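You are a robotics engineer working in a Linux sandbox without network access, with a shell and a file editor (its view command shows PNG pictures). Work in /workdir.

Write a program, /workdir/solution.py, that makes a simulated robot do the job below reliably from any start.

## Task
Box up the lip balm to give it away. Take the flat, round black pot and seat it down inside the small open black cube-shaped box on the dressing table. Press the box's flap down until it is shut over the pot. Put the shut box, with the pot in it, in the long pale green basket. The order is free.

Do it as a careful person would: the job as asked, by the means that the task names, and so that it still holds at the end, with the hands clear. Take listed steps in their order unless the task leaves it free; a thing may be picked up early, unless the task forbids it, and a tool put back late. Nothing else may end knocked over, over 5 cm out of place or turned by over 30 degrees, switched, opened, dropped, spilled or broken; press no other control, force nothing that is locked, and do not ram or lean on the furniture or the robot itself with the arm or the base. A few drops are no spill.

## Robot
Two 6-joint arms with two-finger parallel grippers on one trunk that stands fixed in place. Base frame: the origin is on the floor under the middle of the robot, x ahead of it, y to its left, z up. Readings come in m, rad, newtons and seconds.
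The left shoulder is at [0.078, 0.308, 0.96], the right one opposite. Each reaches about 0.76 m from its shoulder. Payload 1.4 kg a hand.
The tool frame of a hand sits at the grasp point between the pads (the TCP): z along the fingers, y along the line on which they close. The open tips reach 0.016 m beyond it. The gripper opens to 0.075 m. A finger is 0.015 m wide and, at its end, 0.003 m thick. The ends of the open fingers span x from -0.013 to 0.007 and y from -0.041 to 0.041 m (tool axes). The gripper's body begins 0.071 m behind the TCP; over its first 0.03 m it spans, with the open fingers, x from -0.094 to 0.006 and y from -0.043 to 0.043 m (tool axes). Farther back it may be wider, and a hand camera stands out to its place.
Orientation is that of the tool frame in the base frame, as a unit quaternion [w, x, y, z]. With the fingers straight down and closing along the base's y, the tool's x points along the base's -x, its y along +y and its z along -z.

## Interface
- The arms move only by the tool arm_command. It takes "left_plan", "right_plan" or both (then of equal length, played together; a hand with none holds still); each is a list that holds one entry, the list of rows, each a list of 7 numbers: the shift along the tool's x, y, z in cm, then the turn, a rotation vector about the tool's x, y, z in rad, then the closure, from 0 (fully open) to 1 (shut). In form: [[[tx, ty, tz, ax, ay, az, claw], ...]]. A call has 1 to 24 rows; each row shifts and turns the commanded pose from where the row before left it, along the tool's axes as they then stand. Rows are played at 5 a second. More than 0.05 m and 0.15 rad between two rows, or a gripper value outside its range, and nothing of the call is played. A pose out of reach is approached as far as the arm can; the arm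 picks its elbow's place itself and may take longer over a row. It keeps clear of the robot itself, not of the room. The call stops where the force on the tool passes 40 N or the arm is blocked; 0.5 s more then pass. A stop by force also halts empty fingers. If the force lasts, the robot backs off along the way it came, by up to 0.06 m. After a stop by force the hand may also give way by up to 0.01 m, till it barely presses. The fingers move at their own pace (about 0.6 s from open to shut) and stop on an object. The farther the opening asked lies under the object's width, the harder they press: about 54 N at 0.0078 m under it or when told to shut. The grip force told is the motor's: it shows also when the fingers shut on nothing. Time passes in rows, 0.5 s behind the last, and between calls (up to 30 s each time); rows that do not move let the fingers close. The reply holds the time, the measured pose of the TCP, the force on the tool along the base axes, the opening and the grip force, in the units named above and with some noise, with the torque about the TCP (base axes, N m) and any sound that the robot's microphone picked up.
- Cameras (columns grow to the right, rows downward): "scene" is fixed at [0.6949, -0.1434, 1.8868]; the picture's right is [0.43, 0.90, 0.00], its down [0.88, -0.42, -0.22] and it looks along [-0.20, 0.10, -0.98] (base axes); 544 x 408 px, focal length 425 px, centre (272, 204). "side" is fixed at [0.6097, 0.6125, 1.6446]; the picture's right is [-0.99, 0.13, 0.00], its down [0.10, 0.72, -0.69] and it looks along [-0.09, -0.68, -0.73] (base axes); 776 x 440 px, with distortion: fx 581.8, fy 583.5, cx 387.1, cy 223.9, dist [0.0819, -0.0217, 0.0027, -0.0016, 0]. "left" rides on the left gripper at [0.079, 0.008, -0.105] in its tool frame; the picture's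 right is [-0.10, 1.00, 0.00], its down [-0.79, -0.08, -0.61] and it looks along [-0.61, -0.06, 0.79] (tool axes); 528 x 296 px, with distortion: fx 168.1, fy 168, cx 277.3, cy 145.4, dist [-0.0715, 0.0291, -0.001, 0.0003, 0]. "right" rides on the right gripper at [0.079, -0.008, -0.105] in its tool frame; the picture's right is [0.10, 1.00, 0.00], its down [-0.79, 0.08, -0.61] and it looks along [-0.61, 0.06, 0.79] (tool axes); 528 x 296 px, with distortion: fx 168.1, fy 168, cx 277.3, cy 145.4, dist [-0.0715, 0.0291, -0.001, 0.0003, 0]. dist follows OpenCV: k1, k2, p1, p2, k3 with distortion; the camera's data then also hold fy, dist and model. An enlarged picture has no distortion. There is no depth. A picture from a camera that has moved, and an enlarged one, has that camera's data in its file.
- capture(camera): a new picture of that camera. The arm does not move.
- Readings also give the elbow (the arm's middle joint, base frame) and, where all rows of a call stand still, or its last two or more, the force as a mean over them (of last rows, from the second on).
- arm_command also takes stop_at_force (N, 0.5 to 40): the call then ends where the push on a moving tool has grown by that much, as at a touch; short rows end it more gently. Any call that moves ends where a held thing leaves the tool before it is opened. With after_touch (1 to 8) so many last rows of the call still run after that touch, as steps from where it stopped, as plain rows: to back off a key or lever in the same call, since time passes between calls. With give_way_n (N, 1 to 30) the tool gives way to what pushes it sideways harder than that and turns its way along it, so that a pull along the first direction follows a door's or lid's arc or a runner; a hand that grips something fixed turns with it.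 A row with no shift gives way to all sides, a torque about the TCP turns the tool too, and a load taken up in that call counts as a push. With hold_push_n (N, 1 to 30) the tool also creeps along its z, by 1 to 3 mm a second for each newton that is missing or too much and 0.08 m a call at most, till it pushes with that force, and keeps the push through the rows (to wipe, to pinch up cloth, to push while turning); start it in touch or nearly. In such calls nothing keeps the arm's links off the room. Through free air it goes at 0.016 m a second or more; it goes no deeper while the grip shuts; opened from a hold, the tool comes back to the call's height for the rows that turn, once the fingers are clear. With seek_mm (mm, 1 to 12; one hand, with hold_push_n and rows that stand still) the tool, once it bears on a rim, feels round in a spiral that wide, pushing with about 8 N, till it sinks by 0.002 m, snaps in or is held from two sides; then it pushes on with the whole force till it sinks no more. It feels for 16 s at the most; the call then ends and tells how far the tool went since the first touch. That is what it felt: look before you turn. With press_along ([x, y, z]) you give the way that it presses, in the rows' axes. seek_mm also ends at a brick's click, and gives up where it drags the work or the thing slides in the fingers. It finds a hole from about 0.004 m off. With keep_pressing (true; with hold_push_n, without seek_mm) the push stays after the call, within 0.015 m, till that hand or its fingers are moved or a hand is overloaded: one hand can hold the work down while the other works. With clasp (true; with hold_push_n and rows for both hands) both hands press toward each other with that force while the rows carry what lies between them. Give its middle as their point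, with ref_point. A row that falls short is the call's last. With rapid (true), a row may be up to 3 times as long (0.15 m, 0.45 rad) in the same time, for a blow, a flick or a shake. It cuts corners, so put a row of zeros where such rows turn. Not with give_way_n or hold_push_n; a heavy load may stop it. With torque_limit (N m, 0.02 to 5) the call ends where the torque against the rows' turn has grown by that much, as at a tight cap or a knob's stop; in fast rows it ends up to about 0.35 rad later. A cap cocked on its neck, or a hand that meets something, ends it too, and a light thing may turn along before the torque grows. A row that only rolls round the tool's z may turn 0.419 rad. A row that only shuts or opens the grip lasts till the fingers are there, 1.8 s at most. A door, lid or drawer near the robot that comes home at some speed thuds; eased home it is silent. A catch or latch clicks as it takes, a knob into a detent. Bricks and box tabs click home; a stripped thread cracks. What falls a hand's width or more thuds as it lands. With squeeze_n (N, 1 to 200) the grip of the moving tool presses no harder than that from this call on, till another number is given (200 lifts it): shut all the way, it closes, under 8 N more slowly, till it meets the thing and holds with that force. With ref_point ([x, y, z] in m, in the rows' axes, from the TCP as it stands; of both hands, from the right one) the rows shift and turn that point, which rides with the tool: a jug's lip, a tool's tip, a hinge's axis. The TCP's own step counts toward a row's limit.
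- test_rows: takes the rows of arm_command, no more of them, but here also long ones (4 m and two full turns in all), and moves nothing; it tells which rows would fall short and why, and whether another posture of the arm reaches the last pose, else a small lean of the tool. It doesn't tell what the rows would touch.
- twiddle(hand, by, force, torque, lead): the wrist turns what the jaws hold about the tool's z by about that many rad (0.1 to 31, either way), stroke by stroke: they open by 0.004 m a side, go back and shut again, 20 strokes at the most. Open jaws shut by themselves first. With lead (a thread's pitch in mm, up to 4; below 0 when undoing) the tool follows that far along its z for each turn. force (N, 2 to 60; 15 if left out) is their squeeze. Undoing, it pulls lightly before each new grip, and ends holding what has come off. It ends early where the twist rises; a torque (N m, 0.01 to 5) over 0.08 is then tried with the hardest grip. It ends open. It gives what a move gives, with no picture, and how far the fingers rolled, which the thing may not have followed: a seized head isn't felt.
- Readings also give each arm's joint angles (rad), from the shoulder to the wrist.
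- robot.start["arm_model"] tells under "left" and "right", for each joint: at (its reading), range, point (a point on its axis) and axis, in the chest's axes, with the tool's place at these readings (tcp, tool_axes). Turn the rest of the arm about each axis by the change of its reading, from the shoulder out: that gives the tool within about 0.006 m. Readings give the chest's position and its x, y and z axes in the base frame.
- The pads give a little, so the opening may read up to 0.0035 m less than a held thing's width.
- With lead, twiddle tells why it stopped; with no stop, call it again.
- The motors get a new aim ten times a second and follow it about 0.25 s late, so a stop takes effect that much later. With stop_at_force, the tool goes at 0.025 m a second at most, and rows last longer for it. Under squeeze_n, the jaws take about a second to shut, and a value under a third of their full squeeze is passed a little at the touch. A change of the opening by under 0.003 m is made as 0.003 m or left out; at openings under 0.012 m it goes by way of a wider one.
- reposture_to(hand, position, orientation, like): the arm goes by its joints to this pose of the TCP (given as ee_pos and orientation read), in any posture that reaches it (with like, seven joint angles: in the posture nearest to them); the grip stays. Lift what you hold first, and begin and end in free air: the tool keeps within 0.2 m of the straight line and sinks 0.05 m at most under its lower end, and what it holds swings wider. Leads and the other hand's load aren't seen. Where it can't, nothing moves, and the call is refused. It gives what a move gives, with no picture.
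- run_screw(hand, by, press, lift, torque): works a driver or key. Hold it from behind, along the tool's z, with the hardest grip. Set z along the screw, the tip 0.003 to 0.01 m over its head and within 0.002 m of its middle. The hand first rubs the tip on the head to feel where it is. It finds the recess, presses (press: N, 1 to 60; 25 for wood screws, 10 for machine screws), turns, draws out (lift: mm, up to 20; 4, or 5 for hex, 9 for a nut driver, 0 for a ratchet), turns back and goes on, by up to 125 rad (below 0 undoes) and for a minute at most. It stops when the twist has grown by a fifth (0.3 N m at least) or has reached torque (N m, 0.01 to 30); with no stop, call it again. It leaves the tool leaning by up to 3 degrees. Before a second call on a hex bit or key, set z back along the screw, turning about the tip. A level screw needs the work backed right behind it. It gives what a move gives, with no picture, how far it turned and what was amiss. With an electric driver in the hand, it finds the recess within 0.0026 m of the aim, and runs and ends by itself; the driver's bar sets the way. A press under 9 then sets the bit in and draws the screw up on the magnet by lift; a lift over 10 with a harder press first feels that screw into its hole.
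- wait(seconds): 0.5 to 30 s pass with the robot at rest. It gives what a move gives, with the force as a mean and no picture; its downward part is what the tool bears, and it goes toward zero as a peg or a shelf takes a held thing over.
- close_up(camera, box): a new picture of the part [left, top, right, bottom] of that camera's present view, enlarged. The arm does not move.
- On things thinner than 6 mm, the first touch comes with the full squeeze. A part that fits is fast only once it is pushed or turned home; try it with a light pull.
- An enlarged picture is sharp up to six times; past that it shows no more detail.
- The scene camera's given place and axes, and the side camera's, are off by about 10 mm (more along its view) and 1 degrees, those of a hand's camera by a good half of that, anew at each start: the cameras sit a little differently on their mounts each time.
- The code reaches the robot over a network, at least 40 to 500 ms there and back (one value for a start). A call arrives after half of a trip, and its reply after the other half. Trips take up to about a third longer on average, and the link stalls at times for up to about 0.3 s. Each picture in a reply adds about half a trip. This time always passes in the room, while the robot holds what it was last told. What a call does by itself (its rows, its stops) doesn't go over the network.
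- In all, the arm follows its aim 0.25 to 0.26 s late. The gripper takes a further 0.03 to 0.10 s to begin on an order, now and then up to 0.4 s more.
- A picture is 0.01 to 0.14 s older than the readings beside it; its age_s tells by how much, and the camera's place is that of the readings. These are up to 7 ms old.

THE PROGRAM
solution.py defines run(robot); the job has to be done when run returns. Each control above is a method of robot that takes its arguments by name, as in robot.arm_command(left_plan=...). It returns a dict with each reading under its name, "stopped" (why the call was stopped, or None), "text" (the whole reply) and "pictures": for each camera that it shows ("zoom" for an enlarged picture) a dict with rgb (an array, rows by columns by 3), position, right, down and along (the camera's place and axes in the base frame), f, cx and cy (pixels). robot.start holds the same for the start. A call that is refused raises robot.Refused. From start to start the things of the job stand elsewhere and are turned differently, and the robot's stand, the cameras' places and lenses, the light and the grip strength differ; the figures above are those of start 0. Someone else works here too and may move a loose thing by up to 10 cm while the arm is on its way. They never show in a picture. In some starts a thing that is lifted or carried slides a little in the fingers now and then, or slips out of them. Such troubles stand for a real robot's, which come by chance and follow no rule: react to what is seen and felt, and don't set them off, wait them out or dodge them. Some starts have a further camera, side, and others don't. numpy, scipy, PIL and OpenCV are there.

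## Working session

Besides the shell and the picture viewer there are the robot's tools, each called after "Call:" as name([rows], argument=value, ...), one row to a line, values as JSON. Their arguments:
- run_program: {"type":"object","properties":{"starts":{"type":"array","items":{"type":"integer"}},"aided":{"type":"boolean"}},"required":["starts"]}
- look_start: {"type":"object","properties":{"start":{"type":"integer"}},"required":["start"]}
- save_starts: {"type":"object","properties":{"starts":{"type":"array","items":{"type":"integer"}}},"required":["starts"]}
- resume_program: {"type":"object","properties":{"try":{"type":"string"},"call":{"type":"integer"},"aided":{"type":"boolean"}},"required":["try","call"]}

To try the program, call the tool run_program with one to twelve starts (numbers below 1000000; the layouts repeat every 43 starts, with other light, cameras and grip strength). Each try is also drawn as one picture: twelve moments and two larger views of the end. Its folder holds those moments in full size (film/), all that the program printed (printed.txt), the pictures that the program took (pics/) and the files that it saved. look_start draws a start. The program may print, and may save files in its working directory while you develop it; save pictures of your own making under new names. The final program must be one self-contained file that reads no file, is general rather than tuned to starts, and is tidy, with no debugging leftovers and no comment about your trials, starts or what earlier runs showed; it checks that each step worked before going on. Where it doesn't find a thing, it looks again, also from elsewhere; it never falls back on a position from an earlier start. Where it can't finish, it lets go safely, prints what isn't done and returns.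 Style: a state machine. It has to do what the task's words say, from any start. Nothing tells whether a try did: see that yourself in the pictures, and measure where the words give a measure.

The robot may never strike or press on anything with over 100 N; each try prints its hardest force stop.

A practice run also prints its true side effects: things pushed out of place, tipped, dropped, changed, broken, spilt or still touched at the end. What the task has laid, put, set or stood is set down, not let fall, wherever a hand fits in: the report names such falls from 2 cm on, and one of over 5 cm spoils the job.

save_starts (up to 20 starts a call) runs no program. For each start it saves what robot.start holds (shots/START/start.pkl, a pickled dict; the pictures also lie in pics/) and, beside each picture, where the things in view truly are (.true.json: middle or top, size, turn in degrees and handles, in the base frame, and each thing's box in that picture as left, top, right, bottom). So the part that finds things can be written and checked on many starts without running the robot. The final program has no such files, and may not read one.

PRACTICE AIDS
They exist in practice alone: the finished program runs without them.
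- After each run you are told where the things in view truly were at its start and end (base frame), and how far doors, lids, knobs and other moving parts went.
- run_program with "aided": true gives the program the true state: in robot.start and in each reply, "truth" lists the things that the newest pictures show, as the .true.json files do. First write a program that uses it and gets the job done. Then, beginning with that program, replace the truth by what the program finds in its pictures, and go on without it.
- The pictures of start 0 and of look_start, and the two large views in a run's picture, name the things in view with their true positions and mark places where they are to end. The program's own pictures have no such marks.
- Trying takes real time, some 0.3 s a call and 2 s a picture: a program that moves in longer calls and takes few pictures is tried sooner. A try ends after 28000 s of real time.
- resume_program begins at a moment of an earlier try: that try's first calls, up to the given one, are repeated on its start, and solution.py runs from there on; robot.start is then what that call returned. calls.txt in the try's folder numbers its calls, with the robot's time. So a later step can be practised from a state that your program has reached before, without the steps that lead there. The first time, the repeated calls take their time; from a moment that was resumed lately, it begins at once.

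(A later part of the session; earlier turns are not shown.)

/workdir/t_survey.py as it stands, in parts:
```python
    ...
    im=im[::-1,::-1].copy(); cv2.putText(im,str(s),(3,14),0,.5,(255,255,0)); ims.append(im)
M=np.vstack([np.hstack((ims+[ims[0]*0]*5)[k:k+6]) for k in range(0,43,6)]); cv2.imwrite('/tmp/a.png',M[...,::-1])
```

Call:
run_program(starts=[0,1,2,3,5,6,7,8], aided=true)

```text
start 0: the program ran to its end; ended at 262 s after 110 calls; force stops 0; side effects: none; picture: runs/015_start0/film.png
truly, at the start (base frame, m): lip balm pot middle [0.63, 0.15, 0.764], turned -90.0 degrees; lip balm box middle [0.71, -0.12, 0.77], turned -72.0 degrees; lip balm box flap middle [0.735, -0.112, 0.813], turned to 105.0 degrees (shut 0.0, open 170.0); give away basket top [0.629, -0.395, 0.752], turned 66.0 degrees; slim liquid lipstick wand cap middle [0.26, 0.744, 0.652], turned -9.0 degrees; slim liquid lipstick wand cap middle [0.242, 0.746, 0.651], turned 17.0 degrees
truly, at the end (base frame, m): lip balm pot middle [0.613, -0.442, 0.766], turned -109.0 degrees; lip balm box middle [0.613, -0.443, 0.773], turned -114.0 degrees; lip balm box flap middle [0.613, -0.443, 0.794], turned to -0.0 degrees (shut 0.0, open 170.0); give away basket top [0.629, -0.395, 0.752], turned 66.0 degrees; slim liquid lipstick wand cap middle [0.26, 0.744, 0.652], turned -9.0 degrees; slim liquid lipstick wand cap middle [0.242, 0.746, 0.651], turned 17.0 degrees; slim liquid lipstick wand cap middle [0.21, 0.75, 0.652], turned 0.0 degrees; slim liquid lipstick wand cap middle [0.25, 0.757, 0.652], turned -47.0 degrees; slim liquid lipstick wand cap middle [0.17, 0.753, 0.652], turned -32.0 degrees; slim liquid lipstick wand cap middle [0.22, 0.762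, 0.652], turned 35.0 degrees; balm pot lid middle [0.613, -0.442, 0.776], turned -109.0 degrees; slim liquid lipstick wand cap middle [0.236, 0.768, 0.652], turned -83.0 degrees; lip palette box middle [0.291, 0.719, 0.64], turned 123.0 degrees; short liquid lipstick wand cap middle [0.185, 0.754, 0.64], turned 19.0 degrees; short liquid lipstick wand cap middle [0.263, 0.765, 0.642], turned -7.0 degrees; slim liquid lipstick wand cap middle [0.26, 0.78, 0.652], turned -41.0 degrees
truly, parts that move: lip balm box flap turns from 0 (shut) to 170 (open) degrees: 105 at the start, -0 to 105 on the way, -0 at the end; parcel scale tare button slides from 0 (shut) to 2 (open) mm: -0 at the start, -0 to -0 on the way, -0 at the end; lipstick carton flap turns from 0 (shut) to 170 (open) degrees: -0 at the start, -0 to -0 on the way, -0 at the end; lipstick carton flap turns from 0 (shut) to 170 (open) degrees: -0 at the start, -0 to -0 on the way, -0 at the end; right unit top drawer slides from 0 (shut) to 400 (open) mm: 0 at the start, 0 to 0 on the way, 0 at the end; lipstick carton flap turns from 0 (shut) to 170 (open) degrees: -0 at the start, -0 to -0 on the way, -0 at the end; cooler door turns from 0 (shut) to 115 (open) degrees: 0 at the start, 0 to 0 on the way, 0 at the end; right unit second drawer slides from 0 (shut) to 400 (open) mm: 0 at the start, 0 to 0 on the way, 0 at the end
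setbacks 0 moves 1 delivered True calls 110

start 1: the program ran to its end; ended at 407 s after 195 calls; force stops 0; side effects: none; picture: runs/015_start1/film.png
truly, at the start (base frame, m): lip balm pot middle [0.68, 0.15, 0.764], turned -90.0 degrees; lip balm box middle [0.698, -0.189, 0.77], turned -15.0 degrees; lip balm box flap middle [0.705, -0.164, 0.813], turned to 105.0 degrees (shut 0.0, open 170.0); give away basket top [0.671, -0.408, 0.752], turned 7.0 degrees
truly, at the end (base frame, m): lip balm pot middle [0.68, 0.15, 0.764], turned -90.0 degrees; lip balm box middle [0.613, -0.058, 0.77], turned -108.0 degrees; lip balm box flap middle [0.638, -0.066, 0.813], turned to 105.0 degrees (shut 0.0, open 170.0); give away basket top [0.671, -0.408, 0.752], turned 7.0 degrees; slim liquid lipstick wand cap middle [0.26, 0.75, 0.652], turned 0.0 degrees; slim liquid lipstick wand cap middle [0.292, 0.746, 0.651], turned 17.0 degrees; slim liquid lipstick wand cap middle [0.31, 0.744, 0.652], turned -9.0 degrees; slim liquid lipstick wand cap middle [0.22, 0.753, 0.652], turned -32.0 degrees; slim liquid lipstick wand cap middle [0.3, 0.757, 0.652], turned -47.0 degrees; slim liquid lipstick wand cap middle [0.27, 0.762, 0.652], turned 35.0 degrees; slim liquid lipstick wand cap middle [0.286, 0.768, 0.652], turned -83.0 degrees; short liquid lipstick wand cap middle [0.235, 0.754, 0.64], turned 19.0 degrees; lip palette box middle [0.341, 0.719, 0.64], turned 123.0 degrees; slim liquid lipstick wand cap middle [0.293, 0.781, 0.652], turned 32.0 degrees; slim liquid lipstick wand cap middle [0.31, 0.78, 0.652], turned -41.0 degrees; short liquid lipstick wand cap middle [0.232, 0.782, 0.642], turned -11.0 degrees
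truly, parts that move: lip balm box flap turns from 0 (shut) to 170 (open) degrees: 105 at the start, 105 to 105 on the way, 105 at the end; lipstick carton flap turns from 0 (shut) to 170 (open) degrees: -0 at the start, -0 to -0 on the way, -0 at the end; parcel scale tare button slides from 0 (shut) to 2 (open) mm: -0 at the start, -0 to -0 on the way, -0 at the end; right unit top drawer slides from 0 (shut) to 400 (open) mm: 0 at the start, 0 to 0 on the way, 0 at the end; lipstick carton flap turns from 0 (shut) to 170 (open) degrees: -0 at the start, -0 to -0 on the way, -0 at the end; lipstick carton flap turns from 0 (shut) to 170 (open) degrees: -0 at the start, -0 to -0 on the way, -0 at the end
setbacks 10 moves 1 delivered False calls 195

start 2: the program ran to its end; ended at 934 s after 508 calls; force stops 0; side effects: none; picture: runs/015_start2/film.png
truly, at the start (base frame, m): lip balm pot middle [0.58, 0.2, 0.764], turned -90.0 degrees; lip balm box middle [0.671, -0.015, 0.77], turned 89.0 degrees; lip balm box flap middle [0.645, -0.014, 0.813], turned to 105.0 degrees (shut 0.0, open 170.0); give away basket top [0.59, -0.161, 0.752], turned 164.0 degrees; give away basket middle [0.59, -0.161, 0.778], turned 164.0 degrees
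truly, at the end (base frame, m): lip balm pot middle [0.555, -0.023, 0.763], turned -148.0 degrees; lip balm box middle [0.555, -0.022, 0.77], turned -169.0 degrees; lip balm box flap middle [0.555, -0.022, 0.791], turned to -0.0 degrees (shut 0.0, open 170.0); give away basket top [0.59, -0.161, 0.752], turned 164.0 degrees; slim liquid lipstick wand cap middle [0.21, 0.794, 0.652], turned -9.0 degrees; slim liquid lipstick wand cap middle [0.192, 0.796, 0.651], turned 17.0 degrees; slim liquid lipstick wand cap middle [0.2, 0.807, 0.652], turned -47.0 degrees; slim liquid lipstick wand cap middle [0.16, 0.8, 0.652], turned 0.0 degrees; lip palette box middle [0.241, 0.769, 0.64], turned 123.0 degrees; slim liquid lipstick wand cap middle [0.17, 0.812, 0.652], turned 35.0 degrees; slim liquid lipstick wand cap middle [0.186, 0.818, 0.652], turned -83.0 degrees
truly, parts that move: lip balm box flap turns from 0 (shut) to 170 (open) degrees: 105 at the start, -0 to 105 on the way, -0 at the end; parcel scale tare button slides from 0 (shut) to 2 (open) mm: -0 at the start, -0 to -0 on the way, -0 at the end; lipstick carton flap turns from 0 (shut) to 170 (open) degrees: -0 at the start, -0 to -0 on the way, -0 at the end; lipstick carton flap turns from 0 (shut) to 170 (open) degrees: -0 at the start, -0 to -0 on the way, -0 at the end; lipstick carton flap turns from 0 (shut) to 170 (open) degrees: -0 at the start, -0 to -0 on the way, -0 at the end
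setbacks 10 moves 1 delivered False calls 508

start 3: the program ran to its end; ended at 942 s after 480 calls; force stops 0; side effects: none; picture: runs/015_start3/film.png
truly, at the start (base frame, m): lip balm pot middle [0.63, 0.2, 0.764], turned -90.0 degrees; lip balm box middle [0.589, 0.0, 0.77], turned -32.0 degrees; lip balm box flap middle [0.603, 0.022, 0.813], turned to 105.0 degrees (shut 0.0, open 170.0); give away basket top [0.636, -0.353, 0.752], turned -97.0 degrees
truly, at the end (base frame, m): lip balm pot middle [0.639, -0.072, 0.763], turned -116.0 degrees; lip balm box middle [0.638, -0.071, 0.77], turned -125.0 degrees; lip balm box flap middle [0.638, -0.071, 0.791], turned to -0.0 degrees (shut 0.0, open 170.0); give away basket top [0.636, -0.353, 0.752], turned -97.0 degrees; slim liquid lipstick wand cap middle [0.26, 0.794, 0.652], turned -9.0 degrees; slim liquid lipstick wand cap middle [0.242, 0.796, 0.651], turned 17.0 degrees; slim liquid lipstick wand cap middle [0.21, 0.8, 0.652], turned 0.0 degrees; slim liquid lipstick wand cap middle [0.25, 0.807, 0.652], turned -47.0 degrees; lip palette box middle [0.291, 0.769, 0.64], turned 123.0 degrees
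truly, parts that move: lip balm box flap turns from 0 (shut) to 170 (open) degrees: 105 at the start, -0 to 105.1 on the way, -0 at the end; lipstick carton flap turns from 0 (shut) to 170 (open) degrees: -0 at the start, -0 to -0 on the way, -0 at the end; lipstick carton flap turns from 0 (shut) to 170 (open) degrees: -0 at the start, -0 to -0 on the way, -0 at the end; parcel scale tare button slides from 0 (shut) to 2 (open) mm: -0 at the start, -0 to -0 on the way, -0 at the end; right unit top drawer slides from 0 (shut) to 400 (open) mm: 0 at the start, 0 to 0 on the way, 0 at the end; lipstick carton flap turns from 0 (shut) to 170 (open) degrees: -0 at the start, -0 to -0 on the way, -0 at the end
setbacks 10 moves 1 delivered False calls 480

start 5: the program ran to its end; ended at 464 s after 209 calls; force stops 0; side effects: none; picture: runs/015_start5/film.png
truly, at the start (base frame, m): lip balm pot middle [0.63, 0.2, 0.764], turned -90.0 degrees; lip balm box middle [0.69, -0.082, 0.77], turned -6.0 degrees; lip balm box flap middle [0.693, -0.056, 0.813], turned to 105.0 degrees (shut 0.0, open 170.0); give away basket top [0.642, -0.265, 0.752], turned 12.0 degrees; give away basket middle [0.642, -0.265, 0.778], turned 12.0 degrees
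truly, at the end (base frame, m): lip balm pot middle [0.63, 0.2, 0.764], turned -90.0 degrees; lip balm box middle [0.56, -0.094, 0.77], turned -60.0 degrees; lip balm box flap middle [0.583, -0.081, 0.813], turned to 105.3 degrees (shut 0.0, open 170.0); give away basket top [0.642, -0.265, 0.752], turned 12.0 degrees; slim liquid lipstick wand cap middle [0.26, 0.794, 0.652], turned -9.0 degrees; slim liquid lipstick wand cap middle [0.242, 0.796, 0.651], turned 17.0 degrees; slim liquid lipstick wand cap middle [0.21, 0.8, 0.652], turned 0.0 degrees; slim liquid lipstick wand cap middle [0.25, 0.807, 0.652], turned -47.0 degrees; lip palette box middle [0.291, 0.769, 0.64], turned 123.0 degrees; slim liquid lipstick wand cap middle [0.17, 0.803, 0.652], turned -32.0 degrees; slim liquid lipstick wand cap middle [0.22, 0.812, 0.652], turned 35.0 degrees; slim liquid lipstick wand cap middle [0.236, 0.818, 0.652], turned -83.0 degrees
truly, parts that move: lip balm box flap turns from 0 (shut) to 170 (open) degrees: 105 at the start, 105 to 105.3 on the way, 105.3 at the end; parcel scale tare button slides from 0 (shut) to 2 (open) mm: -0 at the start, -0 to -0 on the way, -0 at the end; lipstick carton flap turns from 0 (shut) to 170 (open) degrees: -0 at the start, -0 to -0 on the way, -0 at the end; right unit top drawer slides from 0 (shut) to 400 (open) mm: 0 at the start, 0 to 0 on the way, 0 at the end; lipstick carton flap turns from 0 (shut) to 170 (open) degrees: -0 at the start, -0 to -0 on the way, -0 at the end; lipstick carton flap turns from 0 (shut) to 170 (open) degrees: -0 at the start, -0 to -0 on the way, -0 at the end
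setbacks 10 moves 1 delivered False calls 209

start 6: the program ran to its end; ended at 440 s after 191 calls; force stops 0; side effects: none; picture: runs/015_start6/film.png
truly, at the start (base frame, m): lip balm pot middle [0.68, 0.25, 0.764], turned -90.0 degrees; lip balm box middle [0.591, 0.067, 0.77], turned 95.0 degrees; lip balm box flap middle [0.565, 0.064, 0.813], turned to 105.0 degrees (shut 0.0, open 170.0); give away basket top [0.773, -0.202, 0.752], turned 173.0 degrees
truly, at the end (base frame, m): lip balm pot middle [0.68, 0.25, 0.764], turned -90.0 degrees; lip balm box middle [0.595, -0.059, 0.77], turned 179.0 degrees; lip balm box flap middle [0.594, -0.085, 0.813], turned to 105.0 degrees (shut 0.0, open 170.0); give away basket top [0.773, -0.202, 0.752], turned 173.0 degrees
truly, parts that move: lip balm box flap turns from 0 (shut) to 170 (open) degrees: 105 at the start, 104.9 to 105 on the way, 105 at the end; lipstick carton flap turns from 0 (shut) to 170 (open) degrees: -0 at the start, -0 to -0 on the way, -0 at the end; lipstick carton flap turns from 0 (shut) to 170 (open) degrees: -0 at the start, -0 to -0 on the way, -0 at the end; lipstick carton flap turns from 0 (shut) to 170 (open) degrees: -0 at the start, -0 to -0 on the way, -0 at the end; right unit top drawer slides from 0 (shut) to 400 (open) mm: 0 at the start, 0 to 0 on the way, 0 at the end; parcel scale tare button slides from 0 (shut) to 2 (open) mm: -0 at the start, -0 to -0 on the way, -0 at the end
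setbacks 10 moves 1 delivered False calls 191

start 7: the program ran to its end; ended at 861 s after 456 calls; force stops 0; side effects: none; picture: runs/015_start7/film.png
truly, at the start (base frame, m): lip balm pot middle [0.63, 0.25, 0.764], turned -90.0 degrees; lip balm box middle [0.577, -0.031, 0.77], turned 159.0 degrees; lip balm box flap middle [0.568, -0.056, 0.813], turned to 105.0 degrees (shut 0.0, open 170.0); give away basket top [0.676, -0.291, 0.752], turned -162.0 degrees
truly, at the end (base frame, m): lip balm pot middle [0.614, 0.023, 0.763], turned -129.0 degrees; lip balm box middle [0.616, 0.023, 0.77], turned -140.0 degrees; lip balm box flap middle [0.616, 0.023, 0.791], turned to -0.0 degrees (shut 0.0, open 170.0); give away basket top [0.676, -0.291, 0.752], turned -162.0 degrees
truly, parts that move: lip balm box flap turns from 0 (shut) to 170 (open) degrees: 105 at the start, -0 to 105.4 on the way, -0 at the end; parcel scale tare button slides from 0 (shut) to 2 (open) mm: -0 at the start, -0 to -0 on the way, -0 at the end; lipstick carton flap turns from 0 (shut) to 170 (open) degrees: -0 at the start, -0 to -0 on the way, -0 at the end; lipstick carton flap turns from 0 (shut) to 170 (open) degrees: -0 at the start, -0 to -0 on the way, -0 at the end; lipstick carton flap turns from 0 (shut) to 170 (open) degrees: -0 at the start, -0 to -0 on the way, -0 at the end
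setbacks 10 moves 1 delivered False calls 456

start 8: the program ran to its end; ended at 425 s after 169 calls; force stops 0; side effects: none; picture: runs/015_start8/film.png
truly, at the start (base frame, m): lip balm pot middle [0.63, 0.25, 0.764], turned -90.0 degrees; lip balm box middle [0.648, -0.042, 0.77], turned 31.0 degrees; lip balm box flap middle [0.634, -0.02, 0.813], turned to 105.0 degrees (shut 0.0, open 170.0); give away basket top [0.589, -0.322, 0.752], turned 85.0 degrees; give away basket middle [0.589, -0.322, 0.778], turned 85.0 degrees
truly, at the end (base frame, m): lip balm pot middle [0.63, 0.25, 0.764], turned -90.0 degrees; lip balm box middle [0.65, -0.14, 0.77], turned -21.0 degrees; lip balm box flap middle [0.659, -0.116, 0.813], turned to 105.1 degrees (shut 0.0, open 170.0); give away basket top [0.589, -0.322, 0.752], turned 85.0 degrees; give away basket middle [0.589, -0.322, 0.778], turned 85.0 degrees
truly, parts that move: lip balm box flap turns from 0 (shut) to 170 (open) degrees: 105 at the start, 105 to 105.1 on the way, 105.1 at the end; parcel scale tare button slides from 0 (shut) to 2 (open) mm: -0 at the start, -0 to -0 on the way, -0 at the end; right unit top drawer slides from 0 (shut) to 400 (open) mm: 0 at the start, 0 to 0 on the way, 0 at the end; cooler door turns from 0 (shut) to 115 (open) degrees: 0 at the start, 0 to 0 on the way, 0 at the end; right unit second drawer slides from 0 (shut) to 400 (open) mm: 0 at the start, 0 to 0 on the way, 0 at the end
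setbacks 10 moves 1 delivered False calls 169
```

```bash
cd /workdir && cat > tr.sh <<'EOF'
#!/bin/bash
# compact trace: states and troubles
for d in runs/$1_start${2:-*}; do echo "== $d"; awk '/^[A-Z_]+ t=/{ if($1!="SURVEY"&&$1!="RECOVER"&&$1!="CHOOSE") printf "%s ", tolower($1) (NF>3?"("substr($4,1,1)" "$5")":"") } /!!/{sub(/^ *!! /,""); printf "\n   !%d %s\n", NR, substr($0,1,130)} /^Done|^Not done|Traceback/{print substr($0,1,80)}' $d/out.txt | awk '{k=$0; sub(/![0-9]+ /,"",k); if(!(k in s)||s[k]<2) print; s[k]++}'; done
EOF
chmod +x tr.sh; ./tr.sh 015
```

```text
== runs/015_start0
get_bearings move_box(r 4.4) fetch_pot(l 0.3) seat_pot shut_flap(r 0.6) deliver(r 0.7) finish Done: the pot is in the shut box, and the box is in the green basket.
== runs/015_start1
get_bearings move_box(r 15.2) fetch_pot(l 0.7) 
   !41 Unseen in take: the left camera does not find the pot
fetch_pot(l 0.6) 
   !55 Unseen in take: the left camera does not find the pot
fetch_pot(l 0.6) 
give_up Not done: put the pot in the box; shut the flap; put the box in the green basket
== runs/015_start2
get_bearings move_box(r 6.1) fetch_pot(l 1.7) seat_pot 
   !142 Trouble in seat_pot: the pot does not go into the box
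fetch_pot(l 1.9) seat_pot shut_flap(r 0.3) 
   !216 Trouble in shut_flap: the flap does not stay shut
shut_flap(r 0.3) 
   !251 Trouble in shut_flap: the flap does not stay shut
shut_flap(l 0.0) 
shut_flap(l 0.0) 
give_up Not done: shut the flap; put the box in the green basket. Last, the flap does no
== runs/015_start3
get_bearings move_box(r 3.3) fetch_pot(l 0.0) seat_pot shut_flap(r 0.7) 
   !130 Trouble in shut_flap: the flap does not stay shut
shut_flap(r 0.0) 
   !161 Trouble in shut_flap: the flap does not stay shut
shut_flap(r 0.0) 
shut_flap(l 0.0) 
shut_flap(l 0.0) 
shut_flap(l 0.2) 
shut_flap(l 0.2) 
give_up Not done: shut the flap; put the box in the green basket. Last, the flap does no
== runs/015_start5
get_bearings move_box(r 14.9) fetch_pot(l 4.8) 
   !43 Unseen in take: the left camera does not find the pot
fetch_pot(l 4.8) 
   !58 Unseen in take: the left camera does not find the pot
fetch_pot(l 4.8) 
give_up Not done: put the pot in the box; shut the flap; put the box in the green basket
== runs/015_start6
get_bearings move_box(r 14.6) fetch_pot(l 3.7) 
   !41 Unseen in take: the left camera does not find the pot
fetch_pot(l 3.7) 
   !55 Unseen in take: the left camera does not find the pot
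fetch_pot(l 3.6) 
fetch_pot(l 3.6) 
give_up Not done: put the pot in the box; shut the flap; put the box in the green basket
== runs/015_start7
get_bearings move_box(r 5.4) 
   !25 Unseen in take: the right camera does not find the box
get_bearings move_box(r 5.0) fetch_pot(l 0.2) seat_pot shut_flap(r 0.4) 
   !120 Trouble in shut_flap: the flap does not stay shut
shut_flap(l 0.0) 
   !155 Trouble in shut_flap: the flap does not stay shut
shut_flap(l 0.0) 
shut_flap(r 0.0) 
shut_flap(r 0.0) 
shut_flap(r 0.2) 
give_up Not done: shut the flap; put the box in the green basket. Last, the flap does no
== runs/015_start8
get_bearings move_box(r 13.1) move_box(r 3.0) 
   !39 Unseen in take: the right camera does not find the box
get_bearings move_box(r 3.8) 
   !60 Unseen in take: the right camera does not find the box
move_box(r 3.9) 
move_box(r 4.0) 
move_box(r 4.0) 
move_box(r 4.1) 
move_box(r 4.1) 
give_up Not done: put the pot in the box; shut the flap; put the box in the green basket
```

```bash
cd /workdir && cut -c1-190 runs/015_start2/out.txt | sed -n 28,220p | grep -v '^      miss' | awk 'NR<50||NR>82'
```

```text
  set_down [510.   0. 750.] p56 sw73 cost 5.1 tilt 0
  let_go at [511.3   1.3 750.3] in box [-0.   0.   0.3]
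SURVEY t=93 real=109 
    #13 scene 0.25 0.21 0.24 0.30 0.12 hits 75 fl 103 sd [2.8 1.1 5.7]
    #14 scene 0.58 0.23 0.14 0.15 0.21 hits 170 fl 107 sd [0.7 0.6 2.4]
    #15 scene 0.02 0.04 0.01 0.04 0.55 hits 58 fl 0 sd [1.9 0.5 5.5]
  pot [577.9 200.  752. ] box (array([511.6,  -5.2, 750. ]), -75, array([58.2, 23. , 14.2, 14.6])) | pot=([0.58, 0.2, 0.764], -90.0, 0) box=([0.511, -0.006, 0.77], -165.0, 0) flap=104.8
CHOOSE t=102 real=124 
FETCH_POT t=102 real=125 left 1.7 w=0.037
    #16 l box 0.95 hits 183 fl 105 sd [0.3 0.2 0.3]
    #17 l pot 0.89 hits 96 fl 0 sd [0.7 0.2 0.5]
  take pot p40 sw0 tip [-1.5  0.3 16. ]
    #18 l pot 0.98 hits 121 fl 0 sd [0.5 0.2 0.3]
      settle False [-0.1  1.   0.8] calls 1
    #19 held 0.90 0.84 0.55 0.82 0.37 hits 92 fl 0 sd [0.6 0.2 0.2]
      slid [ 0.4 -0.1  3.3  0.7  0.4  0. ] tip [-1.8  0.4 13.4] pitch 41 w 35.8 pot=([0.578, 0.2, 0.819], -90.0, 3) box=([0.511, -0.006, 0.77], -165.0, 0) flap=104.8
SEAT_POT t=132 real=153 
  over_box p41 sw-30 hinge rel -11
    #20 l box 0.97 hits 181 fl 103 sd [0.4 0.2 0.3]
    #21 held 0.77 0.81 0.76 0.40 0.22 hits 50 fl 0 sd [1.4 0.3 0.6]
      slid [ 1.9 -0.2 -0.5 -1.  -0.3  0. ] tip [-3.7  0.4 13.9] pitch 40 w 35.8 pot=([0.516, -0.003, 0.853], -144.0, 3) box=([0.511, -0.006, 0.77], -165.0, 0) flap=104.8
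  over_box p40 sw-30 hinge rel -11
    #22 l box 0.88 hits 136 fl 102 sd [0.5 0.2 0.3]
      settle False [-0.2 -0.1  0.9] calls 3
    #23 l box 0.89 hits 135 fl 102 sd [0.5 0.2 0.2]
      settle True [0.1 0.  0.5] calls 0
      dip 19.0 lead 19 [ 0.2 -0.1 40.1] False
      dip 4.5 lead 23 [ 0.1  0.4 39.9] False
      dip 4.2 lead 26 [ 0.3  0.8 39.8] False
      dip 4.0 lead 29 [ 0.9  1.1 39.8] False
    #24 l box 0.95 hits 134 fl 102 sd [0.5 0.3 0.3]
      lowered False [-0.1  0.2 40.6] box moved [ 2.8  3.2 -0.8 -0.1 -0.1 -0.1] pot=([0.514, -0.006, 0.802], -143.0, 2) box=([0.514, -0.008, 0.77], -166.0, 0) flap=104.8
    #25 l box 0.97 hits 149 fl 103 sd [0.5 0.2 0.4]
    #26 held 0.81 0.81 0.81 0.26 0.61 hits 52 fl 0 sd [0.9 0.2 0.4]
      slid [ 0.6 -0.  -0.2 -0.4  0.1  0. ] tip [-4.3  0.3 14.1] pitch 40 w 35.8 pot=([0.514, -0.007, 0.859], -143.0, 5) box=([0.515, -0.008, 0.77], -166.0, 0) flap=104.8
  over_box p40 sw-30 hinge rel -11
    #27 l box 0.97 hits 152 fl 102 sd [0.5 0.2 0.3]
    #28 held 0.80 0.75 0.80 0.25 0.59 hits 53 fl 0 sd [1.2 0.2 0.4]
      slid [ 0.1  0.1 -0.  -0.1  0.1  0. ] tip [-4.4  0.2 14. ] pitch 40 w 35.8 pot=([0.515, -0.008, 0.859], -143.0, 5) box=([0.515, -0.008, 0.77], -166.0, 0) flap=104.8
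  over_box p40 sw-30 hinge rel -11
    #29 l box 0.93 hits 142 fl 104 sd [0.5 0.2 0.3]
      settle False [ 0.2 -0.3 -0.1] calls 3
    #30 l box 0.91 hits 141 fl 105 sd [0.5 0.2 0.2]
      settle False [0.3 0.6 0.9] calls 2
    #31 l box 0.91 hits 142 fl 106 sd [0.5 0.2 0.3]
      settle True [0.6 0.3 0.6] calls 0
      dip 20.0 lead 21 [ 0.3  1.2 40.4] False
      dip 5.1 lead 25 [ 0.8  0.9 40.1] False
      dip 4.6 lead 25 [ 1.5  1.9 40.1] False
    #46 l box 0.90 hits 140 fl 105 sd [0.5 0.2 0.3]
      settle True [-0.3 -0.4 -0.2] calls 0
      dip 17.4 lead 20 [ 0.2  0.4 40.7] False
      dip 5.7 lead 24 [ 0.1  0.8 40.4] False
      dip 5.1 lead 28 [ 0.5  1.  40.2] False
      dip 4.7 lead 32 [ 0.8  1.4 40.1] False
    #47 l box 0.87 hits 129 fl 105 sd [0.5 0.2 0.3]
      lowered False [ 0.6  1.7 41.1] box moved [ 2.2  2.6 -0.6 -0.2 -0.4 -0.6] pot=([0.522, -0.01, 0.802], -144.0, 3) box=([0.522, -0.013, 0.77], -167.0, 0) flap=104.9
    #48 l box 0.95 hits 149 fl 104 sd [0.6 0.2 0.3]
    #49 held 0.79 0.75 0.74 0.39 0.69 hits 53 fl 0 sd [1.1 0.2 0.3]
      slid [ 0.1  0.1 -0.1 -0.2  0.1 -0. ] tip [-4.7  0.5 14.2] pitch 40 w 35.8 pot=([0.522, -0.01, 0.86], -144.0, 6) box=([0.522, -0.013, 0.77], -167.0, 0) flap=104.9
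  !! Trouble in seat_pot: the pot does not go into the box
RECOVER t=249 real=349 
  set_down [578.2 200.  752. ] p40 sw-0 cost 0.0 tilt 0
  let_go at [578.3 200.5 751.9] in box [-189.2  103.3    1.9]
SURVEY t=264 real=366 
    #50 scene 0.28 0.22 0.24 0.29 0.13 hits 71 fl 102 sd [3.3 1.3 6.6]
    #51 scene 0.59 0.22 0.36 0.36 0.22 hits 174 fl 106 sd [0.5 0.6 2.4]
    #52 scene 0.01 0.04 0.01 0.02 0.55 hits 58 fl 0 sd [2.  0.5 5.8]
  pot [573.2 194.4 752. ] box (array([522.3, -12.2, 750. ]), -77, array([59. , 22.1, 36.1, 36.1])) | pot=([0.575, 0.194, 0.764], -91.0, 0) box=([0.522, -0.013, 0.77], -167.0, 0) flap=104.9
CHOOSE t=269 real=376 
FETCH_POT t=269 real=377 left 1.9 w=0.037
    #53 l box 0.96 hits 188 fl 105 sd [0.3 0.2 0.3]
    #54 l pot 0.90 hits 97 fl 0 sd [0.7 0.2 0.5]
  take pot p45 sw0 tip [-1.5  0.3 16. ]
    #55 l pot 0.56 hits 68 fl 0 sd [0.6 0.3 0.3]
      settle False [-0.7 -0.5  0.4] calls 1
    #56 held 0.83 0.82 0.83 0.36 0.80 hits 87 fl 0 sd [0.6 0.2 0.2]
      slid [-0.9  0.3  1.3 -0.2  1.   0. ] tip [-1.4  0.4 14.6] pitch 46 w 35.8 pot=([0.573, 0.196, 0.82], -91.0, 3) box=([0.522, -0.013, 0.77], -167.0, 0) flap=104.9
SEAT_POT t=301 real=407 
  over_box p46 sw-30 hinge rel -12
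    #57 l box 0.97 hits 149 fl 103 sd [0.5 0.2 0.3]
    #58 held 0.78 0.79 0.77 0.27 0.75 hits 52 fl 0 sd [1.6 0.3 0.6]
      slid [ 2.5 -0.2 -0.5  0.5 -0.8  0. ] tip [-3.6  0.7 15.2] pitch 45 w 35.8 pot=([0.523, -0.009, 0.851], -143.0, 4) box=([0.522, -0.013, 0.77], -167.0, 0) flap=104.9
  over_box p45 sw-31 hinge rel -12
    #59 l box 0.88 hits 140 fl 104 sd [0.5 0.2 0.3]
      settle False [-0.7  0.1  0.7] calls 5
    #60 l box 0.86 hits 131 fl 103 sd [0.6 0.2 0.3]
      settle False [-0.1  0.5  0. ] calls 1
    #61 l box 0.84 hits 133 fl 104 sd [0.6 0.2 0.3]
      settle True [-0.  -0.1 -0.2] calls 0
      dip 17.9 lead 24 [ 0.7  0.6 41.1] False
      dip 6.4 lead 15 [-1.9 -1.5 33.1] False
    #62 l box 0.76 hits 106 fl 103 sd [1.1 0.3 0.4]
      lowered True [ 0.5  1.  29.7] box moved [-0.9 -0.7 -0.3 -0.  -0.5  0.5] pot=([0.52, -0.011, 0.79], -144.0, 1) box=([0.52, -0.012, 0.77], -167.0, 0) flap=104.9
  let_go at [522.3 -11.5 779.3] in box [-0.7  0.3 29.3]
SURVEY t=335 real=458 
    #63 scene 0.28 0.22 0.26 0.29 0.12 hits 71 fl 102 sd [3.4 1.3 6.8]
    #64 scene 0.59 0.23 0.14 0.14 0.19 hits 174 fl 106 sd [0.6 0.6 2.6]
  pot None box (array([516.4, -12.6, 750. ]), -75, array([58.8, 22.9, 13.7, 14.1])) | pot=([0.515, -0.015, 0.763], -144.0, 0) box=([0.516, -0.013, 0.77], -165.0, 0) flap=104.9
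CHOOSE t=343 real=469 
SHUT_FLAP t=343 real=470 right 0.3 w=None
    #65 r box 0.69 hits 124 fl 104 sd [0.2 0.5 0.3]
    #66 r box 0.99 hits 213 fl 105 sd [0.1 0.2 0.2]
   says ['heard: click']
    #67 r box 0.83 0.79 0.72 1.00 0.62 0.59 hits 158 fl 75 sd [0.2 0.4 0.2]
    #68 r box 0.73 hits 160 fl 76 sd [0.2 0.3 0.3]
      dip 6.0 lead 15 [-17.    0.6  40.6] False
      dip 6.0 lead 21 [-17.4   1.2  40.6] False
      dip 6.0 lead 26 [-17.7   1.5  40.5] False
      dip 6.0 lead 31 [-17.6   1.6  40.2] False
      dip 6.0 lead 33 [-17.8   2.2  39.9] False
      dip 6.0 lead 40 [-18.2   2.8  39.9] False
    #69 r box 0.94 0.87 0.68 0.75 0.99 0.60 hits 156 fl 105 sd [0.2 0.3 0.2]
    #70 r box 0.92 hits 174 fl -3 sd [0.2 0.2 0.3]
      dip 6.0 lead 18 [-16.3   1.   41.3] False
      dip 6.0 lead 24 [-16.7   1.4  40.8] False
      dip 6.0 lead 29 [-16.7   1.9  40.8] False
      dip 6.0 lead 34 [-16.6   2.1  40.7] False
      dip 6.0 lead 39 [-16.8   2.6  40.6] False
    #71 r box 0.92 0.86 0.70 0.74 0.97 0.58 hits 155 fl 105 sd [0.2 0.3 0.2]
  !! Trouble in shut_flap: the flap does not stay shut
RECOVER t=410 real=547 
SURVEY t=410 real=547 
    #72 scene 0.61 0.42 0.41 0.61 0.28 hits 156 fl 105 sd [0.4 0.4 1.6]
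  pot None box (array([521.9,  -9.3, 750. ]), -165, array([61.4, 41.6, 40.5, 61.4])) | pot=([0.52, -0.011, 0.763], -144.0, 0) box=([0.521, -0.01, 0.77], -166.0, 0) flap=-0.0
```

```bash
cd /workdir && cat > pick.py <<'EOF'
# pick.py out run:start:n,n,n ...   -> montage of tiles
import sys,cv2,numpy as np
T=[]
for a in sys.argv[1:]:
    r,s,ns=a.split(':')
    for n in map(int,ns.split(',')):
        M=cv2.imread(f'/workdir/runs/{r}_start{s}/m{n//30}.jpg'); i=n%30; t=M[222*(i//5):222*(i//5+1),396*(i%5):396*(i%5+1)].copy(); cv2.putText(t,'s'+s,(4,214),0,.5,(0,0,255),1); T.append(t)
c=min(4,len(T))
while len(T)%c: T.append(T[0]*0)
cv2.imwrite('/tmp/a.png',np.vstack([np.hstack(T[k:k+c]) for k in range(0,len(T),c)]))
EOF
for s in 1 5 6; do sed -n 35,43p runs/015_start$s/out.txt | grep -v miss| cut -c1-150; done;  sed -n 20,25p runs/015_start7/out.txt | cut -c1-150;  sed -n '33,39p;55,60p' runs/015_start8/out.txt | cut -c1-150
```

```text
    #14 l box 0.71 hits 165 fl 107 sd [0.6 0.2 0.3]
    #15 l pot 0.91 hits 97 fl 0 sd [0.7 0.3 0.5]
  take pot p50 sw0 tip [-1.5  0.4 16. ]
    #16 l pot 0.35 hits 44 fl 0 sd [1.4 0.4 0.6]
  !! Unseen in take: the left camera does not find the pot
RECOVER t=107 real=117 
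SURVEY t=107 real=117 
CHOOSE t=96 real=103 
FETCH_POT t=96 real=108 left 4.8 w=0.037
    #16 l box 0.89 hits 205 fl 105 sd [0.2 0.3 0.3]
    #17 l pot 0.95 hits 104 fl 0 sd [0.6 0.2 0.4]
  take pot p55 sw10 tip [-1.5 -0.  16. ]
    #18 l pot 0.34 hits 43 fl 0 sd [1.  0.2 0.3]
  !! Unseen in take: the left camera does not find the pot
    #14 l box 0.97 hits 186 fl 105 sd [0.2 0.3 0.3]
    #15 l pot 0.98 hits 107 fl 0 sd [0.7 0.2 0.5]
  take pot p55 sw0 tip [-1.5  0.1 16. ]
    #16 l pot 0.28 hits 30 fl 0 sd [2.3 0.7 1. ]
  !! Unseen in take: the left camera does not find the pot
RECOVER t=117 real=127 
SURVEY t=117 real=127 
MOVE_BOX t=33 real=42 right 5.4 w=0.001
    #11 r box 0.98 hits 163 fl 105 sd [0.3 0.2 0.3]
      miss [-0.6  0.2  0.8  0.   0.3 -1.5] yaw -110
  take box p40 sw-50 tip [-21.1   0.   29. ]
    #12 r box 0.39 hits 80 fl 93 sd [0.4 1.1 0.9]
  !! Unseen in take: the right camera does not find the box
CHOOSE t=88 real=99 
MOVE_BOX t=88 real=104 right 3.0 w=0.0432
    #14 r box 1.00 hits 193 fl 105 sd [0.7 0.2 0.4]
      miss [-4.   2.9 -3.   0.   0.7 -0.4] yaw 30
  take box p35 sw7 tip [ 0.  0. 18.]
    #15 r box 0.00 hits 1 fl 105 sd [15.8 16.   2.9]
  !! Unseen in take: the right camera does not find the box
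MOVE_BOX t=144 real=163 right 3.8 w=0.0432
    #22 r box 0.99 hits 191 fl 105 sd [0.2 0.2 0.3]
      miss [-0.6 -0.2 -0.2  0.2  0.6 -0.2] yaw 70
  take box p55 sw55 tip [ 0.  0. 26.]
    #23 r box 0.38 hits 78 fl 105 sd [1.5 0.3 0.5]
  !! Unseen in take: the right camera does not find the box
```

```bash
cd /workdir && python3 pick.py 015:1:15,16 015:5:18 015:6:16 015:7:12 015:8:15,22,23 015:2:20,21,22,24,61,62,67,69,14,13,72,65
```

```text
(no output)
```

View /tmp/a.png

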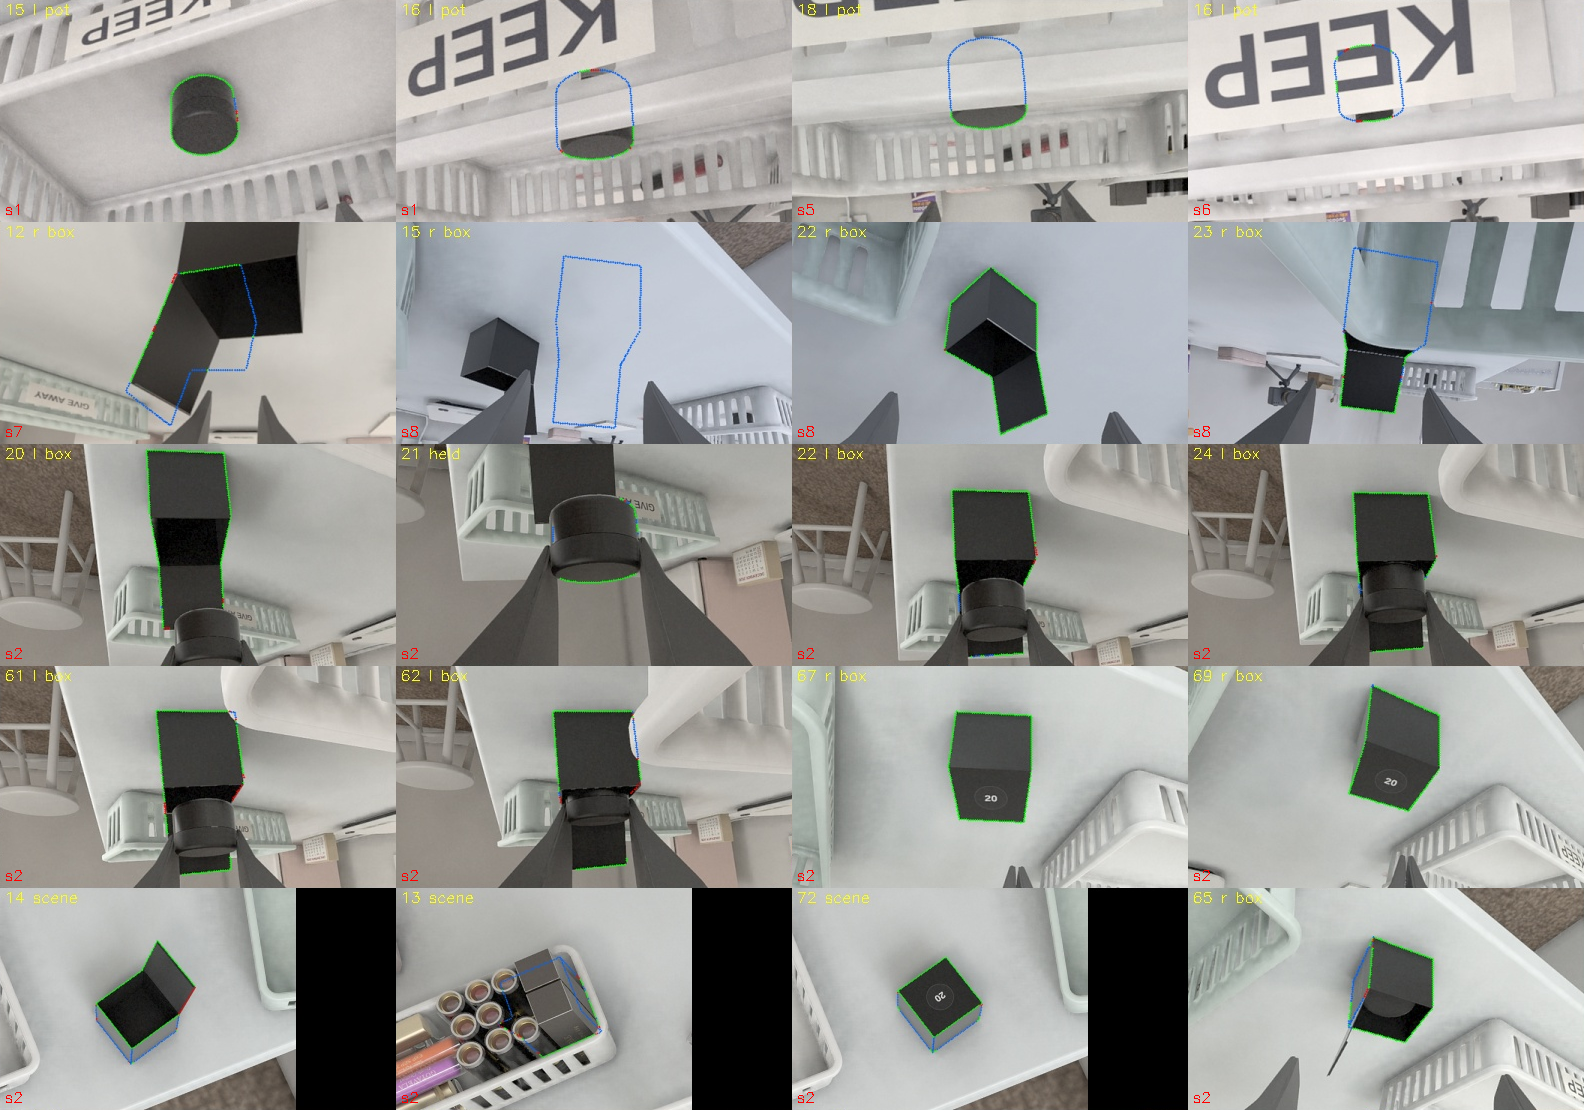

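```bash
cd /workdir && for s in 3 7 0; do echo == $s; grep -E "slid|lowered|dip|take |set_down|over_box|let_go" runs/015_start$s/out.txt | cut -c1-175 | awk '/dip 6.0/{next} {print}' | head -24; done; echo == 5; grep -E "slid|take |set_down|let_go|pot \[" runs/015_start5/out.txt | head -8 | cut -c1-175; echo == 8;  grep -E "slid|take |set_down|let_go|pot \[" runs/015_start8/out.txt | head -10 | cut -c1-175
```

```text
== 3
  take box p40 sw28 tip [ 0.  0. 18.]
      slid [ 8.9  0.7 -1.   0.2 -3.3 -0.5] tip [-8.6 -0.6 19.8] pitch 36 w 39.6 pot=([0.63, 0.2, 0.764], -90.0, 0) box=([0.591, 0.0, 0.796], -33.0, 2) flap=105.0
  set_down [555. -40. 750.] p36 sw-58 cost 2.8 tilt 0
  let_go at [555.9 -41.  751.2] in box [-0.  -0.   1.2]
  take pot p35 sw0 tip [-1.5  0.2 16. ]
      slid [-3.9  0.8  1.4  0.4  0.8 -0. ] tip [ 3.8 -0.5 16.5] pitch 36 w 35.8 pot=([0.629, 0.203, 0.819], -89.0, 3) box=([0.551, -0.04, 0.77], -120.0, 0) flap=105.0
  over_box p36 sw-0 hinge rel 6
      slid [-0.3  0.2 -0.   0.  -0.1 -0. ] tip [ 4.1 -0.7 16.5] pitch 36 w 35.8 pot=([0.554, -0.039, 0.856], -114.0, 4) box=([0.551, -0.04, 0.77], -120.0, 0) flap=105.0
  over_box p36 sw0 hinge rel 5
      dip 15.1 lead 19 [-0.2 -0.3 41.4] False
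      dip 6.9 lead 24 [ 0.2 -0.5 41.1] False
      dip 6.3 lead 29 [ 1.5 -1.  41.1] False
      dip 6.3 lead 29 [ 2.7 -1.5 40.7] False
      lowered False [-3.6 -0.2 45.2] box moved [ 6.6 -1.4 -4.9  0.1  1.8 -1. ] pot=([0.562, -0.049, 0.802], -115.0, 3) box=([0.561, -0.047, 0.77], -120.0, 0) flap=105.1
      slid [ 0.3 -0.2 -0.1 -0.3  0.3 -0. ] tip [ 3.7 -0.6 16.6] pitch 37 w 35.8 pot=([0.557, -0.045, 0.851], -115.0, 5) box=([0.559, -0.045, 0.77], -121.0, 0) flap=105.1
  over_box p37 sw0 hinge rel 4
      slid [-0.1  0.3 -0.   1.   0.  -0. ] tip [ 3.8 -0.6 16.7] pitch 37 w 35.8 pot=([0.559, -0.046, 0.849], -114.0, 5) box=([0.559, -0.045, 0.77], -121.0, 0) flap=105.1
  over_box p37 sw-0 hinge rel 4
      dip 19.4 lead 11 [-2.4 -0.1 35.2] False
      lowered True [-3.5  0.2 27.9] box moved [ 2.3 -0.2 -0.9 -0.3 -2.2 -1.3] pot=([0.571, -0.053, 0.786], -115.0, 4) box=([0.573, -0.053, 0.77], -124.0, 0) flap=105.1
  let_go at [556.8 -41.  776.9] in box [-2.2  0.2 26.9]
== 7
  take box p40 sw-50 tip [-21.1   0.   29. ]
  take box p35 sw-45 tip [-21.1   0.   29. ]
      slid [ 0.   1.3  2.6  2.  -0.6 -0.8] tip [-20.9  -1.6  25.8] pitch 33 w 0.7 pot=([0.63, 0.25, 0.764], -90.0, 0) box=([0.542, 0.001, 0.797], 168.0, 1) flap=105.4
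  set_down [540.   0. 750.] p33 sw11 cost 2.4 tilt 0
  let_go at [542.5   2.9 752.1] in box [-0.   0.   2.1]
  take pot p35 sw0 tip [-1.5  0.2 16. ]
      slid [-4.2  0.6 -0.6  0.4  1.9  0. ] tip [ 3.2 -0.4 17.2] pitch 37 w 35.9 pot=([0.628, 0.249, 0.818], -90.0, 3) box=([0.56, 0.018, 0.77], -134.0, 0) flap=105.4
  over_box p37 sw-10 hinge rel -2
      slid [ 0.1 -0.  -0.3 -0.5 -2.2  0. ] tip [ 3.8 -0.5 17.4] pitch 35 w 35.9 pot=([0.565, 0.016, 0.86], -125.0, 5) box=([0.56, 0.018, 0.77], -134.0, 0) flap=105.4
  over_box p35 sw-10 hinge rel -2
      dip 20.1 lead 14 [-0.5 -0.7 37.4] False
      lowered True [ 1.1 -0.1 26.8] box moved [-1.8  0.5 -0.1 -0.   0.2 -1.1] pot=([0.559, 0.019, 0.789], -124.0, 2) box=([0.559, 0.019, 0.77], -135.0, 0) flap=105.4
  let_go at [542.5   4.5 776.7] in box [-0.6  0.3 26.7]
== 0
  take box p55 sw3 tip [ 0.  0. 18.]
      slid [ 0.8  0.3 -2.2  0.2 -1.6  0.2] tip [-0.8 -0.2 21.6] pitch 53 w 41.5 pot=([0.63, 0.15, 0.764], -90.0, 0) box=([0.71, -0.12, 0.797], -72.0, 2) flap=105.0
  set_down [585. -60. 750.] p53 sw-40 cost 3.6 tilt 0
  let_go at [587.2 -58.7 750.8] in box [ 0.  -0.   0.8]
  take pot p40 sw0 tip [-1.5  0.4 16. ]
      slid [-0.8 -0.2  4.6 -0.7 -0.7  0. ] tip [ 0.6 -0.  12.6] pitch 40 w 36.0 pot=([0.627, 0.152, 0.816], -91.0, 3) box=([0.57, -0.052, 0.77], -105.0, 0) flap=105.0
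  over_box p40 sw10 hinge rel 9
      slid [-1.2  0.7  0.1  0.7 -0.6 -0. ] tip [ 1.9 -0.5 12.5] pitch 39 w 36.0 pot=([0.57, -0.049, 0.852], -100.0, 2) box=([0.57, -0.052, 0.77], -105.0, 0) flap=105.0
  over_box p39 sw10 hinge rel 9
      dip 19.1 lead 9 [-1.3  1.2 34.3] False
      lowered True [ 1.1 -0.4 30.2] box moved [-0.7 -0.8  0.1 -0.  -0.1 -0. ] pot=([0.571, -0.053, 0.792], -100.0, 1) box=([0.57, -0.052, 0.77], -105.0, 0) flap=105.0
  let_go at [585.6 -60.  780.3] in box [ 0.4 -1.2 30.3]
  take box p25 sw-40 tip [ 0.  0. 18.]
      slid [ 1.5  0.   4.2  0.4 -0.8 -0.2] tip [-1.9  0.  12. ] pitch 25 w 42.6 pot=([0.567, -0.055, 0.789], -100.0, 1) box=([0.566, -0.056, 0.796], -104.0, 1) flap=-0.0
      slid [ 3.   0.3 -4.   0.3 -5.4  0.7] tip [-3.3 -0.1 16.3] pitch 19 w 41.8 pot=([0.608, -0.441, 0.824], -108.0, 8) box=([0.605, -0.441, 0.831], -113.0, 8) flap=-0.0
  set_down [ 620.4 -450.3  752. ] p24 sw-9 cost 0.8 tilt 5
  let_go at [ 624.5 -449.2  756.2] in box [0.  0.  4.2]
== 5
  pot [646.9 195.1 752. ] box (array([703.6, -86. , 750. ]), 83, array([84.9, 31.9, 54.2, 47. ])) | pot=([0.63, 0.2, 0.764], -90.0, 0) box=([0.69, -0.082, 0.77], -6.0, 0) flap
  pot [646.9 195.2 752. ] box (array([703.6, -86. , 750. ]), 83, array([85.4, 32.5, 54.2, 47. ])) | pot=([0.63, 0.2, 0.764], -90.0, 0) box=([0.69, -0.082, 0.77], -6.0, 0) flap
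  take box p50 sw-23 tip [-21.1  -4.   32. ]
      slid [-0.3 -1.   1.5 -0.7 -0.3  1.2] tip [-20.6  -2.7  29.3] pitch 49 w 0.5 pot=([0.63, 0.2, 0.764], -90.0, 0) box=([0.693, -0.081, 0.798], -5.0, 2) flap=105.2
  set_down [ 570. -100.  750.] p49 sw-82 cost 12.1 tilt 0
  let_go at [572.5 -99.8 750.9] in box [-0.   0.   0.9]
  pot [646.9 195.2 752. ] box (array([574.2, -96.1, 750. ]), 29, array([91.1, 45.1, 54.3, 56.6])) | pot=([0.63, 0.2, 0.764], -90.0, 0) box=([0.56, -0.094, 0.77], -60.0, 0) fla
  take pot p55 sw10 tip [-1.5 -0.  16. ]
== 8
  pot [624.3 253.2 752. ] box (array([648.3, -33.5, 750. ]), 122, array([79.3, 71.6, 52.4, 50.8])) | pot=([0.63, 0.25, 0.764], -90.0, 0) box=([0.648, -0.042, 0.77], 31.0, 0) f
  pot [624.3 253.2 752. ] box (array([648.2, -33.5, 750. ]), 122, array([79.2, 71.9, 52.4, 50.4])) | pot=([0.63, 0.25, 0.764], -90.0, 0) box=([0.648, -0.042, 0.77], 31.0, 0) f
  take box p45 sw10 tip [-21.1  -4.   32. ]
      slid [-0.5  1.2 -0.5 -0.   0.1  1.1] tip [-20.7  -3.5  33.6] pitch 45 w 0.6 pot=([0.63, 0.25, 0.764], -90.0, 0) box=([0.65, -0.043, 0.799], 32.0, 2) flap=105.1
  set_down [ 555. -100.  750.] p45 sw-83 cost 10.5 tilt 0
  let_go at [559.8 -97.9 752. ] in box [ 0. -0.  2.]
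  pot [624.3 253.2 752. ] box (array([563.1, -97. , 750. ]), 30, array([81.1, 76.9, 76.9, 52.3])) | pot=([0.63, 0.25, 0.764], -90.0, 0) box=([0.56, -0.105, 0.77], -62.0, 0) fl
  take box p35 sw7 tip [ 0.  0. 18.]
  pot [624.3 253.2 752. ] box (array([ 652.3, -130.1,  750. ]), 70, array([98.1, 79.7, 57.2, 46.5])) | pot=([0.63, 0.25, 0.764], -90.0, 0) box=([0.65, -0.14, 0.77], -21.0, 0) 
  pot [624.3 253.2 752. ] box (array([ 652.2, -130.1,  750. ]), 70, array([97.6, 79.1, 57. , 43.8])) | pot=([0.63, 0.25, 0.764], -90.0, 0) box=([0.65, -0.14, 0.77], -21.0, 0) 
```

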